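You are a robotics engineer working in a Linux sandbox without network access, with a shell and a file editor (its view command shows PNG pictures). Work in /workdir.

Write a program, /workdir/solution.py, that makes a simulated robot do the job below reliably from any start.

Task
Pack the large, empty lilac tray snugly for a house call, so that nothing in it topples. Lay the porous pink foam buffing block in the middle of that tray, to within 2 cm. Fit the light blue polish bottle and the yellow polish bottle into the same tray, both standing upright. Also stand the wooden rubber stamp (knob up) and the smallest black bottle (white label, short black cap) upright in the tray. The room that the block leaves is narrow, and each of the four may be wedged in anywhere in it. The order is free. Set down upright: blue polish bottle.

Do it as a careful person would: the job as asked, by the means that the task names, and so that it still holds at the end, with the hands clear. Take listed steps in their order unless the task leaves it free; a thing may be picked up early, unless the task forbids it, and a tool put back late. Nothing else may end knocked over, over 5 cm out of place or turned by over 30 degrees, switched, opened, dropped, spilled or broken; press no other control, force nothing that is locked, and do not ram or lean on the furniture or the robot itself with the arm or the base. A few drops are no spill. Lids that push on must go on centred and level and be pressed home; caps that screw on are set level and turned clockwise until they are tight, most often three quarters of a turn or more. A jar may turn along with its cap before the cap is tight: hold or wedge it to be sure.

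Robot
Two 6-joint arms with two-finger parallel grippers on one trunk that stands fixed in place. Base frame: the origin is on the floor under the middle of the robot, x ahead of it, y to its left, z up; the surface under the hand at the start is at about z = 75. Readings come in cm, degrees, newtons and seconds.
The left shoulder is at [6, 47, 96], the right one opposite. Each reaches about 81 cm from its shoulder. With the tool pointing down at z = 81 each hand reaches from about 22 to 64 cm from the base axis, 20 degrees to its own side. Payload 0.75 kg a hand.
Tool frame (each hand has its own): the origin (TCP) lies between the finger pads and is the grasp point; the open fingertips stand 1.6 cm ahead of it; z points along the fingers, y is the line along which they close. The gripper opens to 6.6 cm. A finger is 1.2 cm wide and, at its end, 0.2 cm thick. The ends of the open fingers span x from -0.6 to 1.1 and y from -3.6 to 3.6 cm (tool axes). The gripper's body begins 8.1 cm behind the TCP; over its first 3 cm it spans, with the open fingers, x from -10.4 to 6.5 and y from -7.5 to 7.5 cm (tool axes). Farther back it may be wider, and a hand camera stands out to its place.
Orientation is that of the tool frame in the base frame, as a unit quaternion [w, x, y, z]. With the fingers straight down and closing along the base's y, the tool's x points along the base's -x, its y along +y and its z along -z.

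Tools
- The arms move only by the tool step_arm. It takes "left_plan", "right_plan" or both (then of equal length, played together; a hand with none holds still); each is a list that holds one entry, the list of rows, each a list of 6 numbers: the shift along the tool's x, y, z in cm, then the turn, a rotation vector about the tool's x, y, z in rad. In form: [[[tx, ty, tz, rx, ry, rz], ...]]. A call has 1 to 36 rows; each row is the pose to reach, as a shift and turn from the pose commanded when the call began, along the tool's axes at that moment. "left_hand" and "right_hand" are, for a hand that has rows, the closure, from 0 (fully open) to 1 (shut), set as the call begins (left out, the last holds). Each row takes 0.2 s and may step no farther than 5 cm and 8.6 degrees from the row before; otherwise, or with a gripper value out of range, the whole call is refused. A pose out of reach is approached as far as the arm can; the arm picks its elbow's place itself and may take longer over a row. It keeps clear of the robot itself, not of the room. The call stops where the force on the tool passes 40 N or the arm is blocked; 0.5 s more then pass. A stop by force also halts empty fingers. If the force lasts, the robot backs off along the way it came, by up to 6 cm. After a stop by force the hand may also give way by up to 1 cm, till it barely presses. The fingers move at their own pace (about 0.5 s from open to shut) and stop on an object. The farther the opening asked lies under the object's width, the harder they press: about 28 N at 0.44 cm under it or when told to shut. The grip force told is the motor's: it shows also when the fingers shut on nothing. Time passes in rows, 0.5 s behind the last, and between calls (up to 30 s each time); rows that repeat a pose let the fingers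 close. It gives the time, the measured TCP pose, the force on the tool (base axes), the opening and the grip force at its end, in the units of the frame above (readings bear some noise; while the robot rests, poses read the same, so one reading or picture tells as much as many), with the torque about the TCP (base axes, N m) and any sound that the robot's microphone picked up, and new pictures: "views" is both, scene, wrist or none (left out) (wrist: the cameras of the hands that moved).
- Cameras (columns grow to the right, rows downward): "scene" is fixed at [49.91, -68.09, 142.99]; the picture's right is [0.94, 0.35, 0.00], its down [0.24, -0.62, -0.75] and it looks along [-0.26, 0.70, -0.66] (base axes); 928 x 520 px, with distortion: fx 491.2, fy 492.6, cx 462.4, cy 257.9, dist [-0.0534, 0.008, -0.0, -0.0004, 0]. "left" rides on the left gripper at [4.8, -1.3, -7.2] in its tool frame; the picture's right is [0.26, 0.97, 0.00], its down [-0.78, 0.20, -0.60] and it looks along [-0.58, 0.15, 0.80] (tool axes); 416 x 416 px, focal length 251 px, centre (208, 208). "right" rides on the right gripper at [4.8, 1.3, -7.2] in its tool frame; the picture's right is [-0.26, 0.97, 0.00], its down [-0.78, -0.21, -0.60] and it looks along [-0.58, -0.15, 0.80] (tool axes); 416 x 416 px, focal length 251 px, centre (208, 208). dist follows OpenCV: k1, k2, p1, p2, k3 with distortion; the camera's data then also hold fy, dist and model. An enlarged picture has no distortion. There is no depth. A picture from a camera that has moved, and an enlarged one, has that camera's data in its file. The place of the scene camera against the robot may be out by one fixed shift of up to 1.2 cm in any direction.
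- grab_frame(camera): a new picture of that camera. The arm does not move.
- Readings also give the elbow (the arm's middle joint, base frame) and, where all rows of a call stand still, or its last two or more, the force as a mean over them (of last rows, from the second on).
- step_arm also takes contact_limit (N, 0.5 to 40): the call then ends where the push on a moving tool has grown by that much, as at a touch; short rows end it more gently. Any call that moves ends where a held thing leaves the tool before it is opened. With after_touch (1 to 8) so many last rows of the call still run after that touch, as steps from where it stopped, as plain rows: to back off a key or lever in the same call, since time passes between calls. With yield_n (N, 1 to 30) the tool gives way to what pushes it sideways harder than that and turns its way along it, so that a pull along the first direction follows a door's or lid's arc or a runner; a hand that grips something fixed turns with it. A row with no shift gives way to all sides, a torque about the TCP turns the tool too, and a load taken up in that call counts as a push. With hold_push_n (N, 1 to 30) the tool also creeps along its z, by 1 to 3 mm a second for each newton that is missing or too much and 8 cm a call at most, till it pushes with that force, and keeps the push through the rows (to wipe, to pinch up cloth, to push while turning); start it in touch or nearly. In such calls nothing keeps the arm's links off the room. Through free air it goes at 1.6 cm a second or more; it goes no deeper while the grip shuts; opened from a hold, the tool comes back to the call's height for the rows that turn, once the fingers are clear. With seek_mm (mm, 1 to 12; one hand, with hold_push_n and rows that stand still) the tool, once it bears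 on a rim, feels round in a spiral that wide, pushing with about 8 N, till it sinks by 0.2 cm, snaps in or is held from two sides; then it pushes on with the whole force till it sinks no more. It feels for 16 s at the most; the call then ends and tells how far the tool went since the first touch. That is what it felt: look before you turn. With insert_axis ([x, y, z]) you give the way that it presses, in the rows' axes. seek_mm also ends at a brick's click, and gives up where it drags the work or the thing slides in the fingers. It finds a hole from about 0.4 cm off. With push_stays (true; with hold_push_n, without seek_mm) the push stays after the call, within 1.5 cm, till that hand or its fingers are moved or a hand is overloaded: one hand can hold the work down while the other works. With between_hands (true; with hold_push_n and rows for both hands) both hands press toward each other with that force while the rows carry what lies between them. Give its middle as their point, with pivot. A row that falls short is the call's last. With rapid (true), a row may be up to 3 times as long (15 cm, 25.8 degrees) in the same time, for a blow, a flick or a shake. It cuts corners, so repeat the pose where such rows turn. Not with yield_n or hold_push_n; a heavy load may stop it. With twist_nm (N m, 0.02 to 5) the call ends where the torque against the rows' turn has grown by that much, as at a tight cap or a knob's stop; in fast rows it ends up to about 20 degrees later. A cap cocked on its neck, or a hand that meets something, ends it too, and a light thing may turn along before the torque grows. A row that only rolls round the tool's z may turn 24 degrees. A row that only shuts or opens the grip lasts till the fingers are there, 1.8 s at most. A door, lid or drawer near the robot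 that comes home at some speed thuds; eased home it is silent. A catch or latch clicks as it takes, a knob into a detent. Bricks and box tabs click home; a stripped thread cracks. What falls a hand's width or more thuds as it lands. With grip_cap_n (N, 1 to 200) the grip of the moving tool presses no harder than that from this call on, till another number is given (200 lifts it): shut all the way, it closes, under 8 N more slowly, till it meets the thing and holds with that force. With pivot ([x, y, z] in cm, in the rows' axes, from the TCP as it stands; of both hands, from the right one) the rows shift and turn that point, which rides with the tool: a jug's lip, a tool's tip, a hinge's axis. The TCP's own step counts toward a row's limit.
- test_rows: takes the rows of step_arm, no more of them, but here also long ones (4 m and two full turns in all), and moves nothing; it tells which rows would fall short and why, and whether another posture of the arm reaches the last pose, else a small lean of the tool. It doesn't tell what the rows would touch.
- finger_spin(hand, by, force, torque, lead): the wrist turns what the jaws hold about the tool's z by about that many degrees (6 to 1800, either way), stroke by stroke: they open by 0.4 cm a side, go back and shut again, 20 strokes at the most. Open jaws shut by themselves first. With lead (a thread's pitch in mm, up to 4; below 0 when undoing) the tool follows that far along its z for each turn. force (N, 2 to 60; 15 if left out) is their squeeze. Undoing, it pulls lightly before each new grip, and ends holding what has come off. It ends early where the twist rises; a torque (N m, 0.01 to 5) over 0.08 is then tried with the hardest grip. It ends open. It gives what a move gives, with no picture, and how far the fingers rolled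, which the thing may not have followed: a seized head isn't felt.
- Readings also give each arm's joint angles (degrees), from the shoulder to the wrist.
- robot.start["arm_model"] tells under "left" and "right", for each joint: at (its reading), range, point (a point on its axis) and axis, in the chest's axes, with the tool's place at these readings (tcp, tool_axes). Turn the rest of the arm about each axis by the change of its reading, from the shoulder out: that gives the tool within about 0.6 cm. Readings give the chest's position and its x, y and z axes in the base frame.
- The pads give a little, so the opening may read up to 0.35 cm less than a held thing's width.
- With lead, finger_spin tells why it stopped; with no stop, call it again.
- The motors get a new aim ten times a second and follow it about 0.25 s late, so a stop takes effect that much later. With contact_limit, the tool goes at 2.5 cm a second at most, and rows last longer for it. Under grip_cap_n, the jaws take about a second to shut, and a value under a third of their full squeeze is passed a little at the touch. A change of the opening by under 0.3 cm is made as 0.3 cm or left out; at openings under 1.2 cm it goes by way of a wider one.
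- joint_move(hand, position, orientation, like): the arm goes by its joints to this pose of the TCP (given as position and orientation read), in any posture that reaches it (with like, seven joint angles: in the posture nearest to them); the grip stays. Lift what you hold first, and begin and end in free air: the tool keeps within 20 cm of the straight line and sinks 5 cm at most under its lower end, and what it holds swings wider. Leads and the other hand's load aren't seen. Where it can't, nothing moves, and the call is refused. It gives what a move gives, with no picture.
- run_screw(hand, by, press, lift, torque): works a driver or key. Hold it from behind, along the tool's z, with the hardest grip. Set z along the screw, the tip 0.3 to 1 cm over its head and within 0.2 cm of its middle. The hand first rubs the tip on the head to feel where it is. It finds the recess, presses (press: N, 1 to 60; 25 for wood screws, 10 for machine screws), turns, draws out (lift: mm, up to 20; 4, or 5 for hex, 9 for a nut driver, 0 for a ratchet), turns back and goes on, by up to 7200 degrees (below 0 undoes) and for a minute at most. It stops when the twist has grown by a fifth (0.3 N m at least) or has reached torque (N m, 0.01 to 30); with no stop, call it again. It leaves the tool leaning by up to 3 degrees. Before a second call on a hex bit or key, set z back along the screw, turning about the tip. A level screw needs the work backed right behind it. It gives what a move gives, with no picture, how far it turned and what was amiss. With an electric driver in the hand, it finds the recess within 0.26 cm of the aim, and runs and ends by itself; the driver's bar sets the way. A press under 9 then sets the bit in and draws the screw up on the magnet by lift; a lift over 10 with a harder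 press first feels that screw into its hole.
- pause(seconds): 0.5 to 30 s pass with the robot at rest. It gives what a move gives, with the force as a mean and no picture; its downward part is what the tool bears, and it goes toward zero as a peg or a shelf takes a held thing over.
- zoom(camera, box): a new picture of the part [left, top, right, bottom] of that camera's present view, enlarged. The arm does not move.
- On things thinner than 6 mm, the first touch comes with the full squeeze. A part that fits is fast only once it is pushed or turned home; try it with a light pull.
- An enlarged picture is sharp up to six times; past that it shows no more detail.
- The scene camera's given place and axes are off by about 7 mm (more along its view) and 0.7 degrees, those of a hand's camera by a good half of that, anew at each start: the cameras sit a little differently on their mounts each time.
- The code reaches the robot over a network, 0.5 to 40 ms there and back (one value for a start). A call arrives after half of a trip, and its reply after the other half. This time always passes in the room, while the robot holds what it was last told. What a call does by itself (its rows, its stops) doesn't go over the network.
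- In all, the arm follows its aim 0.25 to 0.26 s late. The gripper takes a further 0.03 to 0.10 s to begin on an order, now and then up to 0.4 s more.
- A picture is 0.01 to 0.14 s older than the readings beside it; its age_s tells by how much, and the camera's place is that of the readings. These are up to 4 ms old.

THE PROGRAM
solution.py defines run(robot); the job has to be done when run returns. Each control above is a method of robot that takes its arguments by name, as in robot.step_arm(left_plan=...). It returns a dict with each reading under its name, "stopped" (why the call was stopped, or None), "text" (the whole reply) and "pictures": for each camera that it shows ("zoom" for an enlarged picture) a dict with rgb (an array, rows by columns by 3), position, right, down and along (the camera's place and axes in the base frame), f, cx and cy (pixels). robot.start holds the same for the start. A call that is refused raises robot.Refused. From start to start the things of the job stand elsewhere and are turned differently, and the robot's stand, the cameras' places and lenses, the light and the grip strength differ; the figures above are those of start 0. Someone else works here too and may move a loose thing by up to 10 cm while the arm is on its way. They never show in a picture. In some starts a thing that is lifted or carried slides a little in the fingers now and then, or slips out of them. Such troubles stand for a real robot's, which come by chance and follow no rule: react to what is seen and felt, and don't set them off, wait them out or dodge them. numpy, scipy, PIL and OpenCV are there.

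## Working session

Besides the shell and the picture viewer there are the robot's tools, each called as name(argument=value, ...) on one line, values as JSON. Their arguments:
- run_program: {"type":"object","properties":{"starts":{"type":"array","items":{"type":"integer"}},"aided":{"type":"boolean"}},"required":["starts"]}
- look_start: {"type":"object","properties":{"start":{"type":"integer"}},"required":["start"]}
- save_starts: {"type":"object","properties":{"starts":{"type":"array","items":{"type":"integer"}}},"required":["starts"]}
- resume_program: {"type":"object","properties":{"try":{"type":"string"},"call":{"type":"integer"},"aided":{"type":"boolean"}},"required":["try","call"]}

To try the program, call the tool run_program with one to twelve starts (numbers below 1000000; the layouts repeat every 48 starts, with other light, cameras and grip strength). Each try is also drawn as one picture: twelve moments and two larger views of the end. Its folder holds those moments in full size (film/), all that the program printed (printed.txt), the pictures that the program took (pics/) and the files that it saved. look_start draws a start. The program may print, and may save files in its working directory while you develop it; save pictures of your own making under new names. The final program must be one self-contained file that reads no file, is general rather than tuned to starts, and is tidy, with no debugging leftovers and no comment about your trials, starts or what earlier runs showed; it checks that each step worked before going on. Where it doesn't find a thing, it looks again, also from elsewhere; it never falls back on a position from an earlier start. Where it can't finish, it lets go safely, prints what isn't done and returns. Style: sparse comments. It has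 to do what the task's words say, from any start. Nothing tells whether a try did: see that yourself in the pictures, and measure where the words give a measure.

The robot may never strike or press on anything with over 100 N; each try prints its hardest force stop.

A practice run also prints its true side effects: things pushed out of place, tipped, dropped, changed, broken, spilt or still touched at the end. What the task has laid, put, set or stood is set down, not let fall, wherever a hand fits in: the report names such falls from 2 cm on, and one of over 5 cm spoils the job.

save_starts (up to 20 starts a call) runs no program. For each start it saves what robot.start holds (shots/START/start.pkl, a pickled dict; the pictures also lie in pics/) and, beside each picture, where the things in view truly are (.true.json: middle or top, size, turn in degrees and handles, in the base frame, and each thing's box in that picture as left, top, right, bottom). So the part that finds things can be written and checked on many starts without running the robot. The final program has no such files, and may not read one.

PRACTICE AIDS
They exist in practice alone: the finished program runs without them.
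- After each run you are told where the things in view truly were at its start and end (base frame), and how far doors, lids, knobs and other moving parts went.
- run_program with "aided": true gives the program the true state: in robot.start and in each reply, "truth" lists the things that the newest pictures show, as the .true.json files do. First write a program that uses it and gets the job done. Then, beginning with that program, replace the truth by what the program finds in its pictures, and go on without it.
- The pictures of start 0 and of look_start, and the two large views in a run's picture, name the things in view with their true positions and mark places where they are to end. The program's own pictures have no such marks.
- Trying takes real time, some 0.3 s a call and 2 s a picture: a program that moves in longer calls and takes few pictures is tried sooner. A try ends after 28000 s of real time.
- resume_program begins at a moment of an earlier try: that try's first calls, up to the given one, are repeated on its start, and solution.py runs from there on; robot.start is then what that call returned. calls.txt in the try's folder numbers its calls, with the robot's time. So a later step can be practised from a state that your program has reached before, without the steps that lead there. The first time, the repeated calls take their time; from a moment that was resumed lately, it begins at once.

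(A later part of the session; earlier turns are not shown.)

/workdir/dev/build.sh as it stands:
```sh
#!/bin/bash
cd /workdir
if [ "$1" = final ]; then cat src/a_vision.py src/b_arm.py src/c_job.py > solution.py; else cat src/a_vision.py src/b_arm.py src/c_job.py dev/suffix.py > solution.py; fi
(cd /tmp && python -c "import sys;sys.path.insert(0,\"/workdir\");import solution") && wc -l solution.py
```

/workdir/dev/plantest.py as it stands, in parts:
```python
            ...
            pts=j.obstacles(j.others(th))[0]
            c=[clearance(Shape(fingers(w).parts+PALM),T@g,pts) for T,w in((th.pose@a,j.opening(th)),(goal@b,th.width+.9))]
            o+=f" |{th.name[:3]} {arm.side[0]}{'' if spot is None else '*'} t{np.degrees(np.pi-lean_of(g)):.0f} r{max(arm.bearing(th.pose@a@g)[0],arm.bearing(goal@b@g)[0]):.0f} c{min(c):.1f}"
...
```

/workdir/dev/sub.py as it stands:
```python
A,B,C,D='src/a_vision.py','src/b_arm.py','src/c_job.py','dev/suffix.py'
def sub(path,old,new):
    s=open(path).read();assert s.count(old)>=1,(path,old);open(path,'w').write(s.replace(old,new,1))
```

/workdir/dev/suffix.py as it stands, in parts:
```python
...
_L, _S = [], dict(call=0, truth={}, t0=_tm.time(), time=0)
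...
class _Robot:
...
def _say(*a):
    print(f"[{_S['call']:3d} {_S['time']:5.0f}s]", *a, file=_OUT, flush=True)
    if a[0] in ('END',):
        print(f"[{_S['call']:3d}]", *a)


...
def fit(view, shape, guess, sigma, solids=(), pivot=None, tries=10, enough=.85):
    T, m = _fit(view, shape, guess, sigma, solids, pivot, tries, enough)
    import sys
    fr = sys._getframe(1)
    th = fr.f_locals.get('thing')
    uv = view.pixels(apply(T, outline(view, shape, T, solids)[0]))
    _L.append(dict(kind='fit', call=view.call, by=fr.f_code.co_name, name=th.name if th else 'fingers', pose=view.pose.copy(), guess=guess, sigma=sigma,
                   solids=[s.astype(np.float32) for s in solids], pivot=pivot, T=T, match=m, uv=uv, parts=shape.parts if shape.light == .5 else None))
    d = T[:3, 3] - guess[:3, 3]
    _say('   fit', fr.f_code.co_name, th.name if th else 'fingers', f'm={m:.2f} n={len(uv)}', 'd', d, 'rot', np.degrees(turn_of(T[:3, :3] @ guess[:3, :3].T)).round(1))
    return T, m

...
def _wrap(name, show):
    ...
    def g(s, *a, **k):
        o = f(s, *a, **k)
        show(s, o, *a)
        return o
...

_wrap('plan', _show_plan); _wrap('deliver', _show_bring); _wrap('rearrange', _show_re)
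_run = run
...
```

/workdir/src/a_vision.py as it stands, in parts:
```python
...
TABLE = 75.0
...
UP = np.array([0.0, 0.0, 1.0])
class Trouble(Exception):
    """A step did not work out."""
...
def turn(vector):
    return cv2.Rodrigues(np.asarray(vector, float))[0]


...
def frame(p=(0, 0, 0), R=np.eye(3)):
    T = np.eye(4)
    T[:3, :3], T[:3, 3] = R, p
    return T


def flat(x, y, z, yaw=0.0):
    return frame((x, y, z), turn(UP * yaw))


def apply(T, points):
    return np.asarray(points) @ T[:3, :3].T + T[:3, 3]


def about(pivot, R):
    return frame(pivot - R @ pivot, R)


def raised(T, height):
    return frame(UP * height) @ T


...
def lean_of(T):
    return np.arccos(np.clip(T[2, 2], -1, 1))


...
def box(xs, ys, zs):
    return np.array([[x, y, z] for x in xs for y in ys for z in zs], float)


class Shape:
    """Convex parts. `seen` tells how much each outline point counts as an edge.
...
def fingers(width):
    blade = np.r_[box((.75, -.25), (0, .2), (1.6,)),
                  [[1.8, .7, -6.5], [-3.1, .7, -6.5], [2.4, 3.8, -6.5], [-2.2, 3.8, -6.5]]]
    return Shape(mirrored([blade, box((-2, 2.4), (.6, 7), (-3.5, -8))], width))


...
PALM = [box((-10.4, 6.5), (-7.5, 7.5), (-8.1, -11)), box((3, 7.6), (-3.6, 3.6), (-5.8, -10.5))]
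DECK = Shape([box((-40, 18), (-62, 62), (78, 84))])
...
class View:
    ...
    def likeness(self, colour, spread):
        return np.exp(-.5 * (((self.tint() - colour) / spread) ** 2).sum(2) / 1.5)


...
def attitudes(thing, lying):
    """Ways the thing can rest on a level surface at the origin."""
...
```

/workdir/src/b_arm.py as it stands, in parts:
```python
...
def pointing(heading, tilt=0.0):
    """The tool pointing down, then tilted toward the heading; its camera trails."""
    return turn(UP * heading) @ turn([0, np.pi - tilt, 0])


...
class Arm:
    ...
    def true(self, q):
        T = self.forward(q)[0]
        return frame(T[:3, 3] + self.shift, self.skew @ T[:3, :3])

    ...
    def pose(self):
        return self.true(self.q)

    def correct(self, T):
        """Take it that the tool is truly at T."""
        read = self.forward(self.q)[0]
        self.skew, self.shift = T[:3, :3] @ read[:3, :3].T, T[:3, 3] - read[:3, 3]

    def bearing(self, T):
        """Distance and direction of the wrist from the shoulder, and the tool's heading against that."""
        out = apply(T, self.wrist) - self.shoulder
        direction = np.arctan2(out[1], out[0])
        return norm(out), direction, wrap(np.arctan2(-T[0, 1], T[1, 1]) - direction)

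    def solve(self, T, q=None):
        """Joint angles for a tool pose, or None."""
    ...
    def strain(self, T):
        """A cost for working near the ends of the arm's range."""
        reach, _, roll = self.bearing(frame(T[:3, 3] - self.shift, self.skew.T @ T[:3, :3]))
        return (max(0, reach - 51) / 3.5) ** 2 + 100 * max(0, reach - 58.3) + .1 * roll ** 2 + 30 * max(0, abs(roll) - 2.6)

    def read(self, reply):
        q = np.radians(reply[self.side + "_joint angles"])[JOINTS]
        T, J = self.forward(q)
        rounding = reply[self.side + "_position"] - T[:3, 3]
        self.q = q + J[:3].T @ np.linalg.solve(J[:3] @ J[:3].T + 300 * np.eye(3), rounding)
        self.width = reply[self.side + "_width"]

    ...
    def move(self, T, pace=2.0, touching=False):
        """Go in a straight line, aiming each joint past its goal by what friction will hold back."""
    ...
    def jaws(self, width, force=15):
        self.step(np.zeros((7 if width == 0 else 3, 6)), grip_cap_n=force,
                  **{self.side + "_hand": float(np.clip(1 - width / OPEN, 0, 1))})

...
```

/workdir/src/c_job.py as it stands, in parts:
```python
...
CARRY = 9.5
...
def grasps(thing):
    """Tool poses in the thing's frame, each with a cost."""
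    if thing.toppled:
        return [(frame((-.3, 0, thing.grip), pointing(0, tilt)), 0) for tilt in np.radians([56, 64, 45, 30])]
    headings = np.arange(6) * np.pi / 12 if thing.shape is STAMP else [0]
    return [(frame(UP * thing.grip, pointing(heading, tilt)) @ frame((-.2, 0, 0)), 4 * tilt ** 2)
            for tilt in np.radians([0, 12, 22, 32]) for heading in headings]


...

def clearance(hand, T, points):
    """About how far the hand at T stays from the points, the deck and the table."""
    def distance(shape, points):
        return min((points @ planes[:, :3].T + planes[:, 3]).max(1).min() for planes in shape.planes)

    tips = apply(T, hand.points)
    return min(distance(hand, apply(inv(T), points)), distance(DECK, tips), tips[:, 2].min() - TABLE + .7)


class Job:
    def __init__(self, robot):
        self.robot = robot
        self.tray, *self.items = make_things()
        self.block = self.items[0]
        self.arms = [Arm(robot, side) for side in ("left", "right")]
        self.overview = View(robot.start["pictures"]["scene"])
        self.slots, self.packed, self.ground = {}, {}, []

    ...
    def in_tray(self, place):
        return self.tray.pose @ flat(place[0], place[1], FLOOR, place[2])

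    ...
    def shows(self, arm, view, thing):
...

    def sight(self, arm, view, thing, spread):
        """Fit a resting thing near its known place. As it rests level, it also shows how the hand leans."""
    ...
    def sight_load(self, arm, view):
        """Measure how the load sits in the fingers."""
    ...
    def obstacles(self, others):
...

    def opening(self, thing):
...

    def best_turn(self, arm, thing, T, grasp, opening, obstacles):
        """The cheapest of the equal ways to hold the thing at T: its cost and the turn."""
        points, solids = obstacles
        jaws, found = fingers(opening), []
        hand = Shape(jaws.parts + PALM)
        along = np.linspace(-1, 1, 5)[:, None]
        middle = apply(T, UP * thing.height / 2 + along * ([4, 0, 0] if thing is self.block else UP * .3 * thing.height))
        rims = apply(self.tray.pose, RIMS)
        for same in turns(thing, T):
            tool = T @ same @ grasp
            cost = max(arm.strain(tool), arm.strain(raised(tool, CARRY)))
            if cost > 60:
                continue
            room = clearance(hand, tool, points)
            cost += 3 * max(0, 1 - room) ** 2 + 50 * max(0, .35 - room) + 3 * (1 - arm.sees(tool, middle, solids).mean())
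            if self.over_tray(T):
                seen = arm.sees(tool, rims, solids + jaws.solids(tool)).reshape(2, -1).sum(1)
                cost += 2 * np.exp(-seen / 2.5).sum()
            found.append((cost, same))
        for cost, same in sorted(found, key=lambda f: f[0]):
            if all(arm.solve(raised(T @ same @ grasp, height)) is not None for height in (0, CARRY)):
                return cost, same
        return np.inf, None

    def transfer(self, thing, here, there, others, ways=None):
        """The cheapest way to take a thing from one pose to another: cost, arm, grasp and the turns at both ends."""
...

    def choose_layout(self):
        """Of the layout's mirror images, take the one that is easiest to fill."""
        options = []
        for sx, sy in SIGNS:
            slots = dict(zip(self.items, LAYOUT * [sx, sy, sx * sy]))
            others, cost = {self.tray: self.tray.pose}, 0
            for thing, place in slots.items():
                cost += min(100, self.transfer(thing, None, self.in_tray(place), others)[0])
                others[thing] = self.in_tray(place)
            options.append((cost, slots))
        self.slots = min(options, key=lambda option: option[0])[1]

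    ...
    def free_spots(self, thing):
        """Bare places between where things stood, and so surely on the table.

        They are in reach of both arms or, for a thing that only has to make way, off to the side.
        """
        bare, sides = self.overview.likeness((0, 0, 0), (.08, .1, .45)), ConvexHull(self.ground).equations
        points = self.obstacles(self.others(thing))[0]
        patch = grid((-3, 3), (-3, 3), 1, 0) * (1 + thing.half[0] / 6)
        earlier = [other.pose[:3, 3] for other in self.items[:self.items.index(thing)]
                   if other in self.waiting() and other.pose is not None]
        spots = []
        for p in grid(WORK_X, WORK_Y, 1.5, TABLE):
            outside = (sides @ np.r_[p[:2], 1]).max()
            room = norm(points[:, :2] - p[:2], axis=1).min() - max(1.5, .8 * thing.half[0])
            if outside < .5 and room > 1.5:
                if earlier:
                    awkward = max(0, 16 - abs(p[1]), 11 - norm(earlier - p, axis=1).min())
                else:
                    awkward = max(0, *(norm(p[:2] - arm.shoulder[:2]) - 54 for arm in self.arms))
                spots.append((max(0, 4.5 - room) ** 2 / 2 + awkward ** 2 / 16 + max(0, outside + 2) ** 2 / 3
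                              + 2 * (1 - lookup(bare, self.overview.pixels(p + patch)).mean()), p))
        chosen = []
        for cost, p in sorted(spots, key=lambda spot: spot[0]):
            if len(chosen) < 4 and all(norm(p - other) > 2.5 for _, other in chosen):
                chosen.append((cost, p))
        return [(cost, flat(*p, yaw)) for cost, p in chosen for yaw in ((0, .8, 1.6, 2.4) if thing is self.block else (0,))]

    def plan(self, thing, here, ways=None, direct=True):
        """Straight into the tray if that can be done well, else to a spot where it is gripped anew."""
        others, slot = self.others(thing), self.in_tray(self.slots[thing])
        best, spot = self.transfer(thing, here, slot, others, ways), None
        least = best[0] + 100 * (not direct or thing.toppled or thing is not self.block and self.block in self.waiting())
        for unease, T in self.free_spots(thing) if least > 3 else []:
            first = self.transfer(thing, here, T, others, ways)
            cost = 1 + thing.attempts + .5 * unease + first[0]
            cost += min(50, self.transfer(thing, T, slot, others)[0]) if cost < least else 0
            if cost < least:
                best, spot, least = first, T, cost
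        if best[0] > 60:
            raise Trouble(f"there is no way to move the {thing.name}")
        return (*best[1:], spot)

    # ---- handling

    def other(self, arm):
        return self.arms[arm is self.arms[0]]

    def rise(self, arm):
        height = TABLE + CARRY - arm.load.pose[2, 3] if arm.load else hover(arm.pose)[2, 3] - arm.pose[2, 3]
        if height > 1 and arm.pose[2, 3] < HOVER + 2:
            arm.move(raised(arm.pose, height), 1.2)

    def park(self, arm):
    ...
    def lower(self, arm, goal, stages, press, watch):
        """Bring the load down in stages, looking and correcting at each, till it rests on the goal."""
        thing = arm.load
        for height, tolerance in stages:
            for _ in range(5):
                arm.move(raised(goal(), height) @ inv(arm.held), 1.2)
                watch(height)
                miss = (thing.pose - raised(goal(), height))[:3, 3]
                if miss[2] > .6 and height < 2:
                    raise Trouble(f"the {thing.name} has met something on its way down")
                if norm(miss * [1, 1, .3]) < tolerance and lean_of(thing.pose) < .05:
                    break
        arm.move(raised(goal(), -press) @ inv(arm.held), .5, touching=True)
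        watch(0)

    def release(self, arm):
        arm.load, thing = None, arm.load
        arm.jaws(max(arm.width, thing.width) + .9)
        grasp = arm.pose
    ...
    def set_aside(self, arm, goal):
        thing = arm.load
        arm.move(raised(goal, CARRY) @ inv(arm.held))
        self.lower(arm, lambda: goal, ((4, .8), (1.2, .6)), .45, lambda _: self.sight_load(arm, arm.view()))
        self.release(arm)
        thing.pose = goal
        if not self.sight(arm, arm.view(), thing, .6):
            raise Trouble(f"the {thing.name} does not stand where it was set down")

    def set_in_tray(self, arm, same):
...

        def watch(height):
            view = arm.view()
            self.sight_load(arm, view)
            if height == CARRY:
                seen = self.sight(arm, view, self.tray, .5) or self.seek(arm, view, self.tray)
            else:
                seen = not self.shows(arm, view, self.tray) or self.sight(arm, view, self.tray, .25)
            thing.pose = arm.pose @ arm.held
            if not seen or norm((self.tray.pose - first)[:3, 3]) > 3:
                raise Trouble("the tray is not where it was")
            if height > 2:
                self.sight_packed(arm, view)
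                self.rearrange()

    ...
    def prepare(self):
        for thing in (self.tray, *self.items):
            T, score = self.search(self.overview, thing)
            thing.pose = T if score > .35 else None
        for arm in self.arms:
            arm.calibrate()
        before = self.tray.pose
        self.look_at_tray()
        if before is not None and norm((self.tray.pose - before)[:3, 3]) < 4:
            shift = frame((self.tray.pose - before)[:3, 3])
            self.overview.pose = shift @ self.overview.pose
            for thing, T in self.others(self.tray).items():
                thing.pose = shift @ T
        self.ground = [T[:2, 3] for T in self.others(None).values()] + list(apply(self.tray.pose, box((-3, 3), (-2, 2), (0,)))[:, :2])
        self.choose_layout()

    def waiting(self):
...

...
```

```bash
cd /workdir && python - <<'E'
exec(open('dev/sub.py').read())
sub(B,'''        self.skew, self.shift = T[:3, :3] @ read[:3, :3].T, T[:3, 3] - read[:3, 3]
''','''        self.skew, self.shift = T[:3, :3] @ read[:3, :3].T, T[:3, 3] - read[:3, 3]
        if self.load:
            self.load.pose = T @ self.held
''')
sub(C,'''        return [(frame((-.3, 0, thing.grip), pointing(0, tilt)), 0) for tilt in np.radians([56, 64, 45, 30])]
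''','''        above = max(.3, 1.6 - max(thing.radius, thing.half[0]))
        return [(frame((-above, 0, thing.grip), pointing(0, tilt) @ turn(UP * roll)), roll / 2)
                for tilt in np.radians([56, 63, 72, 90, 110]) for roll in (0, np.pi)]
''')
sub(C,'''def clearance(hand, T, points):
    """About how far the hand at T stays from the points, the deck and the table."""
    def distance(shape, points):
        return min((points @ planes[:, :3].T + planes[:, 3]).max(1).min() for planes in shape.planes)

    tips = apply(T, hand.points)
    return min(distance(hand, apply(inv(T), points)), distance(DECK, tips), tips[:, 2].min() - TABLE + .7)
''','''def clearance(hand, T, points, furniture):
    """About how far the hand at T stays from the points and the table, and its body from the furniture."""
    def distance(shape, points):
        return min((points @ planes[:, :3].T + planes[:, 3]).max(1).min() for planes in shape.planes)

    body = apply(T, hand.points[hand.points[:, 2] < 0])
    return min(distance(hand, apply(inv(T), points)), distance(furniture, body),
               apply(T, hand.points)[:, 2].min() - TABLE + .7, body[:, 2].min() - TABLE)
''')
sub(C,"room = clearance(hand, tool, points)","room = clearance(hand, tool, points, self.furniture)")
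sub(C,"self.slots, self.packed, self.ground = {}, {}, []","self.slots, self.packed = {}, {}\n        self.ground = self.furniture = None")
sub(C,'''        self.ground = [T[:2, 3] for T in self.others(None).values()] + list(apply(self.tray.pose, box((-3, 3), (-2, 2), (0,)))[:, :2])
        self.choose_layout()
''','''        self.survey()
        self.choose_layout()
''')
sub(C,'''    def choose_layout(self):''','''    def survey(self):
        """The table is taken to be clear between the job's things, and cluttered well beyond them."""
        places = np.r_[[T[:3, 3] for T in self.others(None).values()], apply(self.tray.pose, box((-3, 3), (-2, 2), (0,)))]
        self.ground = ConvexHull(places[:, :2]).equations
        self.furniture = Shape(DECK.parts + [box((places[:, 0].max() + 8, 99), (-99, 99), (0, TABLE + 4.5))])

    def choose_layout(self):''')
sub(C,"bare, sides = self.overview.likeness((0, 0, 0), (.08, .1, .45)), ConvexHull(self.ground).equations","bare = self.overview.likeness((0, 0, 0), (.08, .1, .45))")
sub(C,"(sides @ np.r_[p[:2], 1])","(self.ground @ np.r_[p[:2], 1])")
s=open(C).read();a=s.index("    def plan(");b=s.index("    # ---- handling")
s=s[:a]+'''    def plan(self, thing, here, ways=None, direct=True):
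        """Straight into the tray if that can be done well, else to a spot where it is gripped anew.

        A toppled thing is first stood up there, or laid so that it can be stood up.
        """
        others, slot = self.others(thing), self.in_tray(self.slots[thing])
        best, spot = self.transfer(thing, here, slot, others, ways), None
        early = thing is not self.block and self.block in self.waiting()
        least = best[0] + 100 * (early or thing.toppled or not direct)
        spots = self.free_spots(thing) if least > 3 else []
        steps = [(1 + thing.attempts + .5 * unease, T, slot) for unease, T in spots]
        if thing.toppled and thing is not self.block:
            lying = attitudes(thing, True)[::3]
            steps += [(14 + thing.attempts + unease, T @ attitude, T) for unease, T in spots[:3] for attitude in lying]
        for cost, T, then in steps:
            if cost < least:
                first = self.transfer(thing, here, T, others, ways)
                cost += first[0] + (min(50, self.transfer(thing, T, then, others)[0]) if cost + first[0] < least else 0)
                if cost < least:
                    best, spot, least = first, T, cost
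        if best[0] > 60:
            raise Trouble(f"there is no way to move the {thing.name}")
        return (*best[1:], spot)

'''+s[b:]
open(C,'w').write(s)
sub(C,'''                miss = (thing.pose - raised(goal(), height))[:3, 3]
                if miss[2] > .6 and height < 2:
                    raise Trouble(f"the {thing.name} has met something on its way down")
                if norm(miss * [1, 1, .3]) < tolerance and lean_of(thing.pose) < .05:
                    break
        arm.move(raised(goal(), -press) @ inv(arm.held), .5, touching=True)
        watch(0)
''','''                miss = (thing.pose - raised(goal(), height))[:3, 3]
                if miss[2] > .6 and height < 2:
                    raise Trouble(f"the {thing.name} has met something on its way down")
                if norm(miss * [1, 1, .3]) < tolerance and lean_of(inv(goal()) @ thing.pose) < .05:
                    break
        for depth in press * np.arange(1, 5):
            arm.move(raised(goal(), -depth) @ inv(arm.held), .5, touching=True)
            watch(0)
            if (thing.pose - goal())[2, 3] + depth > press / 2:
                break
''')
sub(C,'''        arm.move(raised(goal, CARRY) @ inv(arm.held))
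        self.lower(arm, lambda: goal, ((4, .8), (1.2, .6)), .45, lambda _: self.sight_load(arm, arm.view()))
''','''
        def watch(height):
            view = arm.view()
            self.sight_load(arm, view)
            if height > 2 and self.shows(arm, view, self.tray):
                self.sight(arm, view, self.tray, .8)

        arm.move(raised(goal, CARRY) @ inv(arm.held))
        self.lower(arm, lambda: goal, ((4, .8), (1.5, .6)), .45, watch)
''')
sub(C,'''            thing.pose = arm.pose @ arm.held
            if not seen or''','''            if not seen or''')
sub(D,"_wrap('plan'",'''import os as _os
_N = int(_os.getcwd().split('start')[-1]) if 'start' in _os.getcwd() and _os.getcwd().split('start')[-1].isdigit() else 0
_pick = Job.pick
def _faulty(s, thing):
    _pick(s, thing)
    mode, which = _N // 100000, _N // 10000 % 10
    if mode and thing is s.items[which] and not _S.get('faulted'):
        _S['faulted'] = True
        arm, rng = next(a for a in s.arms if a.load), np.random.default_rng(_N)
        if mode == 1:
            for _ in range(30):
                a = rng.uniform(0, 6.28)
                T = raised(about(arm.pose[:3, 3], turn(np.array([np.cos(a), np.sin(a), 0]) * .5)) @ arm.pose, -8)
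                if arm.solve(T) is not None and lean_of(T) > 2.3:
                    break
            arm.move(T)
        elif mode in (2, 3):
            u = 1 if mode == 3 else rng.uniform(.2, .6)
            for _ in range(9):
                T = frame((s.in_tray(s.slots[thing]) - thing.pose)[:3, 3] * [u, u, 0]) @ arm.pose
                u *= .8
                if arm.strain(T) < 9 and arm.solve(T) is not None:
                    break
            arm.move(T)
        arm.jaws(4.5)
        arm.move(raised(arm.pose, 3))
        arm.jaws(0)
        raise Trouble('injected')
Job.pick = _faulty
_wrap('plan\'''')
sub(D,"_say('   fit', fr.f_code.co_name,","_say('   fit', fr.f_code.co_name.replace('attempt', 'sight'),")
sub(D,"by=fr.f_code.co_name,","by=fr.f_code.co_name.replace('attempt', 'sight'),")
s=open('dev/plantest.py').read()
import re
s=re.sub(r"    j.ground = .*\n","    j.survey()\n",s).replace("T@g,pts)","T@g,pts,j.furniture)");open('dev/plantest.py','w').write(s)
E
dev/build.sh; cat > dev/lietest.py <<'E'
import sys,pickle,json,time;sys.path.insert(0,'.');sys.path.insert(0,'dev')
src=''.join(open(f'src/{n}.py').read() for n in('a_vision','b_arm','c_job'));exec(src)
np.set_printoptions(precision=0,suppress=True,linewidth=200)
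NM=['swab tray','buffing block','sky polish bottle','lemon polish bottle','rubber stamp','primer bottle']
class R: pass
for s in map(int,sys.argv[1:]):
    rng=np.random.default_rng(s)
    r=R();r.start=pickle.load(open(f'shots/{s%32}/start.pkl','rb'));j=Job(r)
    tr={t['name']:t for t in json.load(open(f'shots/{s%32}/pics/000_scene.true.json'))['things'] if t['name'] in NM}
    for th,n in zip((j.tray,*j.items),NM):th.pose=flat(*tr[n].get('centre',tr[n].get('top'))[:2],75,np.radians(tr[n]['yaw']))
    j.survey();j.choose_layout();o=f'{s:2d}';t0=time.time()
    for th in j.items:
        if th is not j.block:
            home=th.pose;at=attitudes(th,True)[rng.integers(24)];th.pose=frame(home[:3,3]+at[:3,2]*rng.uniform(2,6))@at;th.attempts=1
            o+=f' || {th.name[:3]}{th.pose[:2,3]}{np.degrees(np.arctan2(at[1,2],at[0,2])):.0f}'
            for k in range(4):
                th.attempts+=1
                try:arm,g,a,b,spot=j.plan(th,th.pose)
                except Trouble as e:o+=' FAIL';break
                goal=j.in_tray(j.slots[th]) if spot is None else spot
                pts=j.obstacles(j.others(th))[0]
                c=[clearance(Shape(fingers(w).parts+PALM),T@g,pts,j.furniture) for T,w in((th.pose@a,j.opening(th)),(goal@b,th.width+.9))]
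                o+=f" {arm.side[0]}{'T' if spot is None else 'L' if lean_of(spot)>.3 else 'U'}{np.degrees(np.pi-lean_of(g)):.0f}{'f' if g[1,1]<0 else ''} r{max(arm.bearing(th.pose@a@g)[0],arm.bearing(goal@b@g)[0]):.0f} c{min(c):.1f}"
                th.pose=goal@b
                if not th.toppled:break
        j.packed[th]=j.slots[th];th.pose=j.in_tray(j.slots[th])
    print(o,f'{time.time()-t0:.0f}s',flush=True)
E
export OMP_NUM_THREADS=1; (python dev/lietest.py $(seq 0 11) > /tmp/l1 &); python dev/lietest.py $(seq 12 23); sleep 10; cat /tmp/l1
```

```text
1408 solution.py
12 || blu[33. 17.]-150 lL90 r47 c0.9 lU63 r45 c1.0 || yel[ 35. -19.]90 rL110 r52 c0.2 lU56 r38 c1.0 || sta[ 21. -35.]60 FAIL || bla[27. 27.]60 lU63 r36 c0.8 29s
13 || blu[41. 22.]-45 lU72 r55 c0.3 || yel[ 41. -14.]-60 rU72 r46 c0.5 || sta[ 30. -30.]-30 rU56 r40 c0.8 || bla[32. 34.]90 lU56 r39 c0.8 7s
14 || blu[45. 18.]45 lL90 r55 c0.8 rU63 r50 c0.9 || yel[ 45. -19.]-75 rL110 r51 c-0.6 lU63 r54 c0.9 || sta[ 38. -27.]120 rU56 r42 c0.8 || bla[37. 26.]-60 lU72 r49 c0.4 20s
15 || blu[41. 17.]-30 lL110 r56 c0.7 rU56 r35 c0.9 || yel[ 40. -18.]-120 rL110f r50 c0.3 rU56 r36 c0.9 || sta[ 44. -29.]60 rL90 r47 c0.6 rU56 r44 c0.8 || bla[31. 27.]15 lU56f r49 c0.4 29s
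16 || blu[40. 13.]180 lL110 r49 c0.7 lU63 r46 c0.9 || yel[ 41. -23.]-165 rL110f r55 c0.9 lU56 r45 c0.5 || sta[ 31. -28.]180 rL110 r55 c0.1 lU56 r45 c0.2 || bla[33. 21.]120 lL90f r47 c0.7 lU63 r46 c0.8 44s
17 || blu[40. 14.]-105 lU72 r54 c0.5 || yel[ 40. -24.]-60 rL90 r49 c0.8 rU72 r53 c0.5 || sta[ 39. -37.]-90 rU56 r35 c0.6 || bla[32. 22.]120 lL90f r48 c0.7 lU56 r47 c0.8 24s
18 || blu[46. 17.]-45 lL110 r52 c0.7 rU63 r46 c1.0 || yel[ 45. -18.]135 rU56 r49 c1.0 || sta[ 30. -26.]120 rL90 r52 c0.3 rU56 r47 c0.8 || bla[38. 27.]15 lU72 r47 c0.5 19s
19 || blu[43. 22.]-150 lU72 r47 c0.0 || yel[ 45. -13.]150 rU56 r49 c1.0 || sta[ 45. -24.]-45 rL90 r53 c0.6 rU56 r52 c0.8 || bla[38. 32.]15 lU72 r47 c0.5 18s
20 || blu[40. 18.]-45 lL90 r54 c0.8 lU56 r45 c0.9 || yel[ 40. -19.]90 rL90 r53 c0.8 rU56 r44 c1.0 || sta[ 39. -30.]75 rL90 r53 c0.6 rU56 r45 c0.8 || bla[33. 27.]180 lL110 r57 c0.5 rU56f r45 c0.6 39s
21 || blu[40. 19.]105 lU72 r52 c-0.3 || yel[ 40. -19.]-90 rL90 r46 c0.8 rU56 r38 c1.0 || sta[ 33. -37.]120 rU56f r36 c0.6 || bla[34. 28.]30 lU72 r52 c0.5 19s
22 || blu[40. 14.]-90 lL90 r52 c0.8 lU56 r47 c1.0 || yel[ 41. -24.]120 rU63f r52 c0.3 || sta[ 22. -28.]90 FAIL || bla[30. 20.]-135 lL110 r50 c0.5 lU56 r47 c0.8 27s
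23 || blu[41. 23.]0 lU72 r53 c0.5 || yel[ 41. -12.]-120 rU56f r50 c-0.3 || sta[ 37. -20.]-150 rU56f r48 c0.6 || bla[34. 33.]30 lU72 r48 c0.5 13s
 0 || blu[40. 18.]-60 lL90 r54 c0.8 lU56 r52 c0.9 || yel[ 41. -17.]-135 rU56f r49 c0.8 || sta[ 33. -40.]15 rL72 r49 c0.7 rU56 r49 c0.8 || bla[34. 27.]0 lU72 r49 c0.5 19s
 1 || blu[43. 24.]165 lL110f r49 c0.5 rU56 r44 c1.0 || yel[ 46. -13.]180 rU56 r41 c1.0 || sta[ 42. -32.]-75 rU63 r42 c0.8 || bla[37. 32.]-30 lU72 r47 c0.5 13s
 2 || blu[40. 23.]-60 lL90 r51 c0.8 lU63 r49 c0.9 || yel[ 40. -11.]90 lU56 r54 c0.4 || sta[ 29. -20.]150 rL110 r49 c0.5 lU56 r49 c0.8 || bla[33. 33.]30 lU72 r49 c0.5 21s
 3 || blu[45. 19.]-75 lL90 r53 c0.8 lU56 r50 c0.9 || yel[ 46. -17.]30 rL90 r56 c0.8 rU56 r50 c1.0 || sta[ 27. -23.]-60 rU56 r39 c0.8 || bla[37. 27.]-165 lU63f r47 c0.3 21s
 4 || blu[45. 23.]-105 lU63 r52 c1.0 || yel[ 47. -14.]-30 rL90 r55 c0.8 rU63 r51 c1.0 || sta[ 41. -37.]-15 rL72 r51 c0.7 rU63 r51 c0.8 || bla[37. 32.]15 lU72 r49 c0.5 23s
 5 || blu[34. 17.]-120 lU63f r54 c0.3 || yel[ 35. -18.]-75 rL110f r52 c0.4 rU63 r38 c1.0 || sta[ 39. -25.]-135 rU56f r35 c0.6 || bla[27. 27.]90 lU56 r51 c0.1 20s
 6 || blu[45. 18.]150 lU72 r50 c0.5 || yel[ 45. -18.]180 rU56 r39 c1.0 || sta[ 33. -41.]-135 rL90 r45 c0.7 rU56 r46 c0.8 || bla[36. 28.]120 lU56 r51 c0.6 16s
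 7 || blu[42. 12.]-30 lL90 r57 c0.8 rU72 r52 c0.5 || yel[ 39. -24.]-135 rU56f r48 c0.8 || sta[ 25. -22.]-60 rU56 r31 c0.8 || bla[33. 24.]75 lU56 r47 c0.5 16s
 8 || blu[39. 11.]-105 rU56f r50 c0.8 || yel[ 40. -23.]105 rU63 r50 c1.0 || sta[ 25. -34.]-135 FAIL || bla[32. 22.]-90 lU56 r50 c0.8 14s
 9 || blu[40. 18.]150 lU72 r52 c0.5 || yel[ 40. -19.]-60 rL90 r50 c0.8 rU63 r50 c0.8 || sta[ 41. -37.]-120 rU56 r38 c0.8 || bla[32. 25.]-90 lL110 r54 c0.5 rU72 r52 c0.5 25s
10 || blu[35. 24.]-90 lU63 r48 c0.9 || yel[ 36. -14.]-30 rL90 r50 c0.8 rU56 r48 c1.0 || sta[ 21. -30.]180 FAIL || bla[26. 31.]45 lU56 r45 c0.8 24s
11 || blu[40. 13.]45 lL90 r53 c0.8 lU63 r49 c1.0 || yel[ 41. -22.]45 rL90 r55 c0.8 rU56 r46 c0.5 || sta[ 34. -28.]-105 rU56 r44 c0.8 || bla[34. 22.]0 lU72 r48 c0.5 24s
```

```bash
cd /workdir; ls; wc -l src/*.py; cat dev/build.sh; cat dev/suffix.py
```

```text
dev
pics
runs
shots
solution.py
src
src_013
start0
tab.py
trace.txt
  428 src/a_vision.py
  164 src/b_arm.py
  661 src/c_job.py
 1253 total
#!/bin/bash
cd /workdir
if [ "$1" = final ]; then cat src/a_vision.py src/b_arm.py src/c_job.py > solution.py; else cat src/a_vision.py src/b_arm.py src/c_job.py dev/suffix.py > solution.py; fi
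(cd /tmp && python -c "import sys;sys.path.insert(0,\"/workdir\");import solution") && wc -l solution.py


# ================= development logging
import pickle as _pk, time as _tm, traceback as _tb
np.set_printoptions(precision=2, suppress=True, linewidth=200)
_L, _S = [], dict(call=0, truth={}, t0=_tm.time(), time=0)
_NM = {'swab tray': 'tray', 'buffing block': 'buffing block', 'sky polish bottle': 'blue bottle',
       'lemon polish bottle': 'yellow bottle', 'rubber stamp': 'stamp', 'primer bottle': 'black bottle'}


class _Robot:
    def __init__(s, r):
        s.r, s.start, s.Refused = r, r.start, r.Refused

    def __getattr__(s, name):
        def call(**k):
            o = getattr(s.r, name)(**k)
            _S['call'] += 1
            _S['time'] = o.get('time', _S['time'])
            for t in o.get('truth') or []:
                if t['name'] in _NM and 'centre' in t:
                    _S['truth'][_NM[t['name']]] = t
            if name == 'step_arm':
                _L.append(dict(kind='step', call=_S['call'], r={a: b for a, b in o.items() if a not in ('pictures', 'text', 'truth')}))
            return o
        return call


_OUT = open('trace.txt', 'w')
def _say(*a):
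    print(f"[{_S['call']:3d} {_S['time']:5.0f}s]", *a, file=_OUT, flush=True)
    if a[0] in ('END',):
        print(f"[{_S['call']:3d}]", *a)


_vi = View.__init__
def _view_init(s, picture, pose=None):
    _vi(s, picture, pose)
    s.call = _S['call']
    _L.append(dict(kind='view', call=s.call, f=s.f, centre=s.centre, pose=s.pose.copy(), truth=dict(_S['truth']),
                   png=cv2.imencode('.jpg', s.rgb[..., ::-1], [cv2.IMWRITE_JPEG_QUALITY, 97, cv2.IMWRITE_JPEG_SAMPLING_FACTOR, cv2.IMWRITE_JPEG_SAMPLING_FACTOR_444])[1]))
View.__init__ = _view_init

_fit = fit
def fit(view, shape, guess, sigma, solids=(), pivot=None, tries=10, enough=.85):
    T, m = _fit(view, shape, guess, sigma, solids, pivot, tries, enough)
    import sys
    fr = sys._getframe(1)
    th = fr.f_locals.get('thing')
    uv = view.pixels(apply(T, outline(view, shape, T, solids)[0]))
    _L.append(dict(kind='fit', call=view.call, by=fr.f_code.co_name.replace('attempt', 'sight'), name=th.name if th else 'fingers', pose=view.pose.copy(), guess=guess, sigma=sigma,
                   solids=[s.astype(np.float32) for s in solids], pivot=pivot, T=T, match=m, uv=uv, parts=shape.parts if shape.light == .5 else None))
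    d = T[:3, 3] - guess[:3, 3]
    _say('   fit', fr.f_code.co_name.replace('attempt', 'sight'), th.name if th else 'fingers', f'm={m:.2f} n={len(uv)}', 'd', d, 'rot', np.degrees(turn_of(T[:3, :3] @ guess[:3, :3].T)).round(1))
    return T, m

_det = detect
def detect(view, thing, places, lying=False, *a, **k):
    T, s = _det(view, thing, places, lying, *a, **k)
    _say('   detect', thing.name, 'lying' if lying else '', f'{s:.2f}', None if T is None else T[:3, 3])
    if T is not None:
        _L.append(dict(kind='fit', call=view.call, by='detect', name=thing.name, T=T, match=s, uv=view.pixels(apply(T, outline(view, thing.shape, T)[0]))))
    return T, s

_mv = Arm.move
def _move(s, T, *a, **k):
    q0, aim0, lag0, sag0 = s.q, s.aim, s.friction.copy(), s.sag
    _mv(s, T, *a, **k)
    p = s.held[:3, 3] if s.load else np.zeros(3)
    e = apply(s.pose, p) - apply(T, p)
    _L.append(dict(kind='move', call=_S['call'], side=s.side, T=T, q0=q0, aim0=aim0, lag0=lag0, sag0=sag0, goal=s.solve(T), q=s.q, aim=s.aim, e=e, k=k, load=bool(s.load)))
    _say('  move', s.side[0], apply(T, p), 'miss', e, 'w', s.width)
Arm.move = _move

_tr = Trouble.__init__
def _trouble(s, *a):
    _say('TROUBLE', *a, {n[:3]: (t['centre'], t['tilt']) for n, t in _S['truth'].items()})
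    _tr(s, *a)
Trouble.__init__ = _trouble


def _rel(name):
    t = _S['truth']
    if 'tray' in t and name in t:
        c = spin(np.radians(t['tray']['yaw'])).T @ (np.array(t[name]['centre'][:2]) - t['tray']['centre'][:2])
        return np.r_[c, wrap(np.radians(t[name]['yaw'] - t['tray']['yaw']), np.pi), t[name]['tilt'], t[name]['foot_top_z'][0]]


def _wrap(name, show):
    f = getattr(Job, name, None)
    if f is None:
        return
    def g(s, *a, **k):
        o = f(s, *a, **k)
        show(s, o, *a)
        return o
    setattr(Job, name, g)


def _show_plan(s, o, thing, here, *a):
    arm, grasp, same, there, spot = o[:5]
    _say('PLAN', thing.name, arm.side, 'at', thing.pose[:3, 3], 'tilt', round(np.degrees(np.pi - lean_of(grasp))), 'reach/roll', None if here is None else np.array(arm.bearing(here @ same @ grasp))[[0, 2]],
         'spot', None if spot is None else spot[:3, 3], 'there', np.array(arm.bearing((s.in_tray(s.slots[thing]) if spot is None else spot) @ there @ grasp))[[0, 2]])


def _show_bring(s, o, *a):
    _say('DONE', 'skew', [np.degrees(turn_of(a.skew)).round(1) for a in s.arms], 'shift', np.array([a.shift[2] for a in s.arms]), f"real {_tm.time() - _S['t0']:.0f}s")
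    for t, p in s.packed.items():
        _say('   packed', t.name, p, 'slot', s.slots[t], 'true', _rel(t.name))


def _show_re(s, o):
    free = {t: p for t, p in s.slots.items() if t not in s.packed}
    if free:
        _say('   room', round(gaps(free, s.packed).min(), 2))


import os as _os
_N = int(_os.getcwd().split('start')[-1]) if 'start' in _os.getcwd() and _os.getcwd().split('start')[-1].isdigit() else 0
_pick = Job.pick
def _faulty(s, thing):
    _pick(s, thing)
    mode, which = _N // 100000, _N // 10000 % 10
    if mode and thing is s.items[which] and not _S.get('faulted'):
        _S['faulted'] = True
        arm, rng = next(a for a in s.arms if a.load), np.random.default_rng(_N)
        if mode == 1:
            for _ in range(30):
                a = rng.uniform(0, 6.28)
                T = raised(about(arm.pose[:3, 3], turn(np.array([np.cos(a), np.sin(a), 0]) * .5)) @ arm.pose, -8)
                if arm.solve(T) is not None and lean_of(T) > 2.3:
                    break
            arm.move(T)
        elif mode in (2, 3):
            u = 1 if mode == 3 else rng.uniform(.2, .6)
            for _ in range(9):
                T = frame((s.in_tray(s.slots[thing]) - thing.pose)[:3, 3] * [u, u, 0]) @ arm.pose
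                u *= .8
                if arm.strain(T) < 9 and arm.solve(T) is not None:
                    break
            arm.move(T)
        arm.jaws(4.5)
        arm.move(raised(arm.pose, 3))
        arm.jaws(0)
        raise Trouble('injected')
Job.pick = _faulty
_wrap('plan', _show_plan); _wrap('deliver', _show_bring); _wrap('rearrange', _show_re)
_run = run
def run(robot):
    try:
        _run(_Robot(robot))
    except Exception:
        print('CRASH', _tb.format_exc())
    _say('END', f"real {_tm.time() - _S['t0']:.0f}s")
    _pk.dump(_L, open('log.pkl', 'wb'))
```

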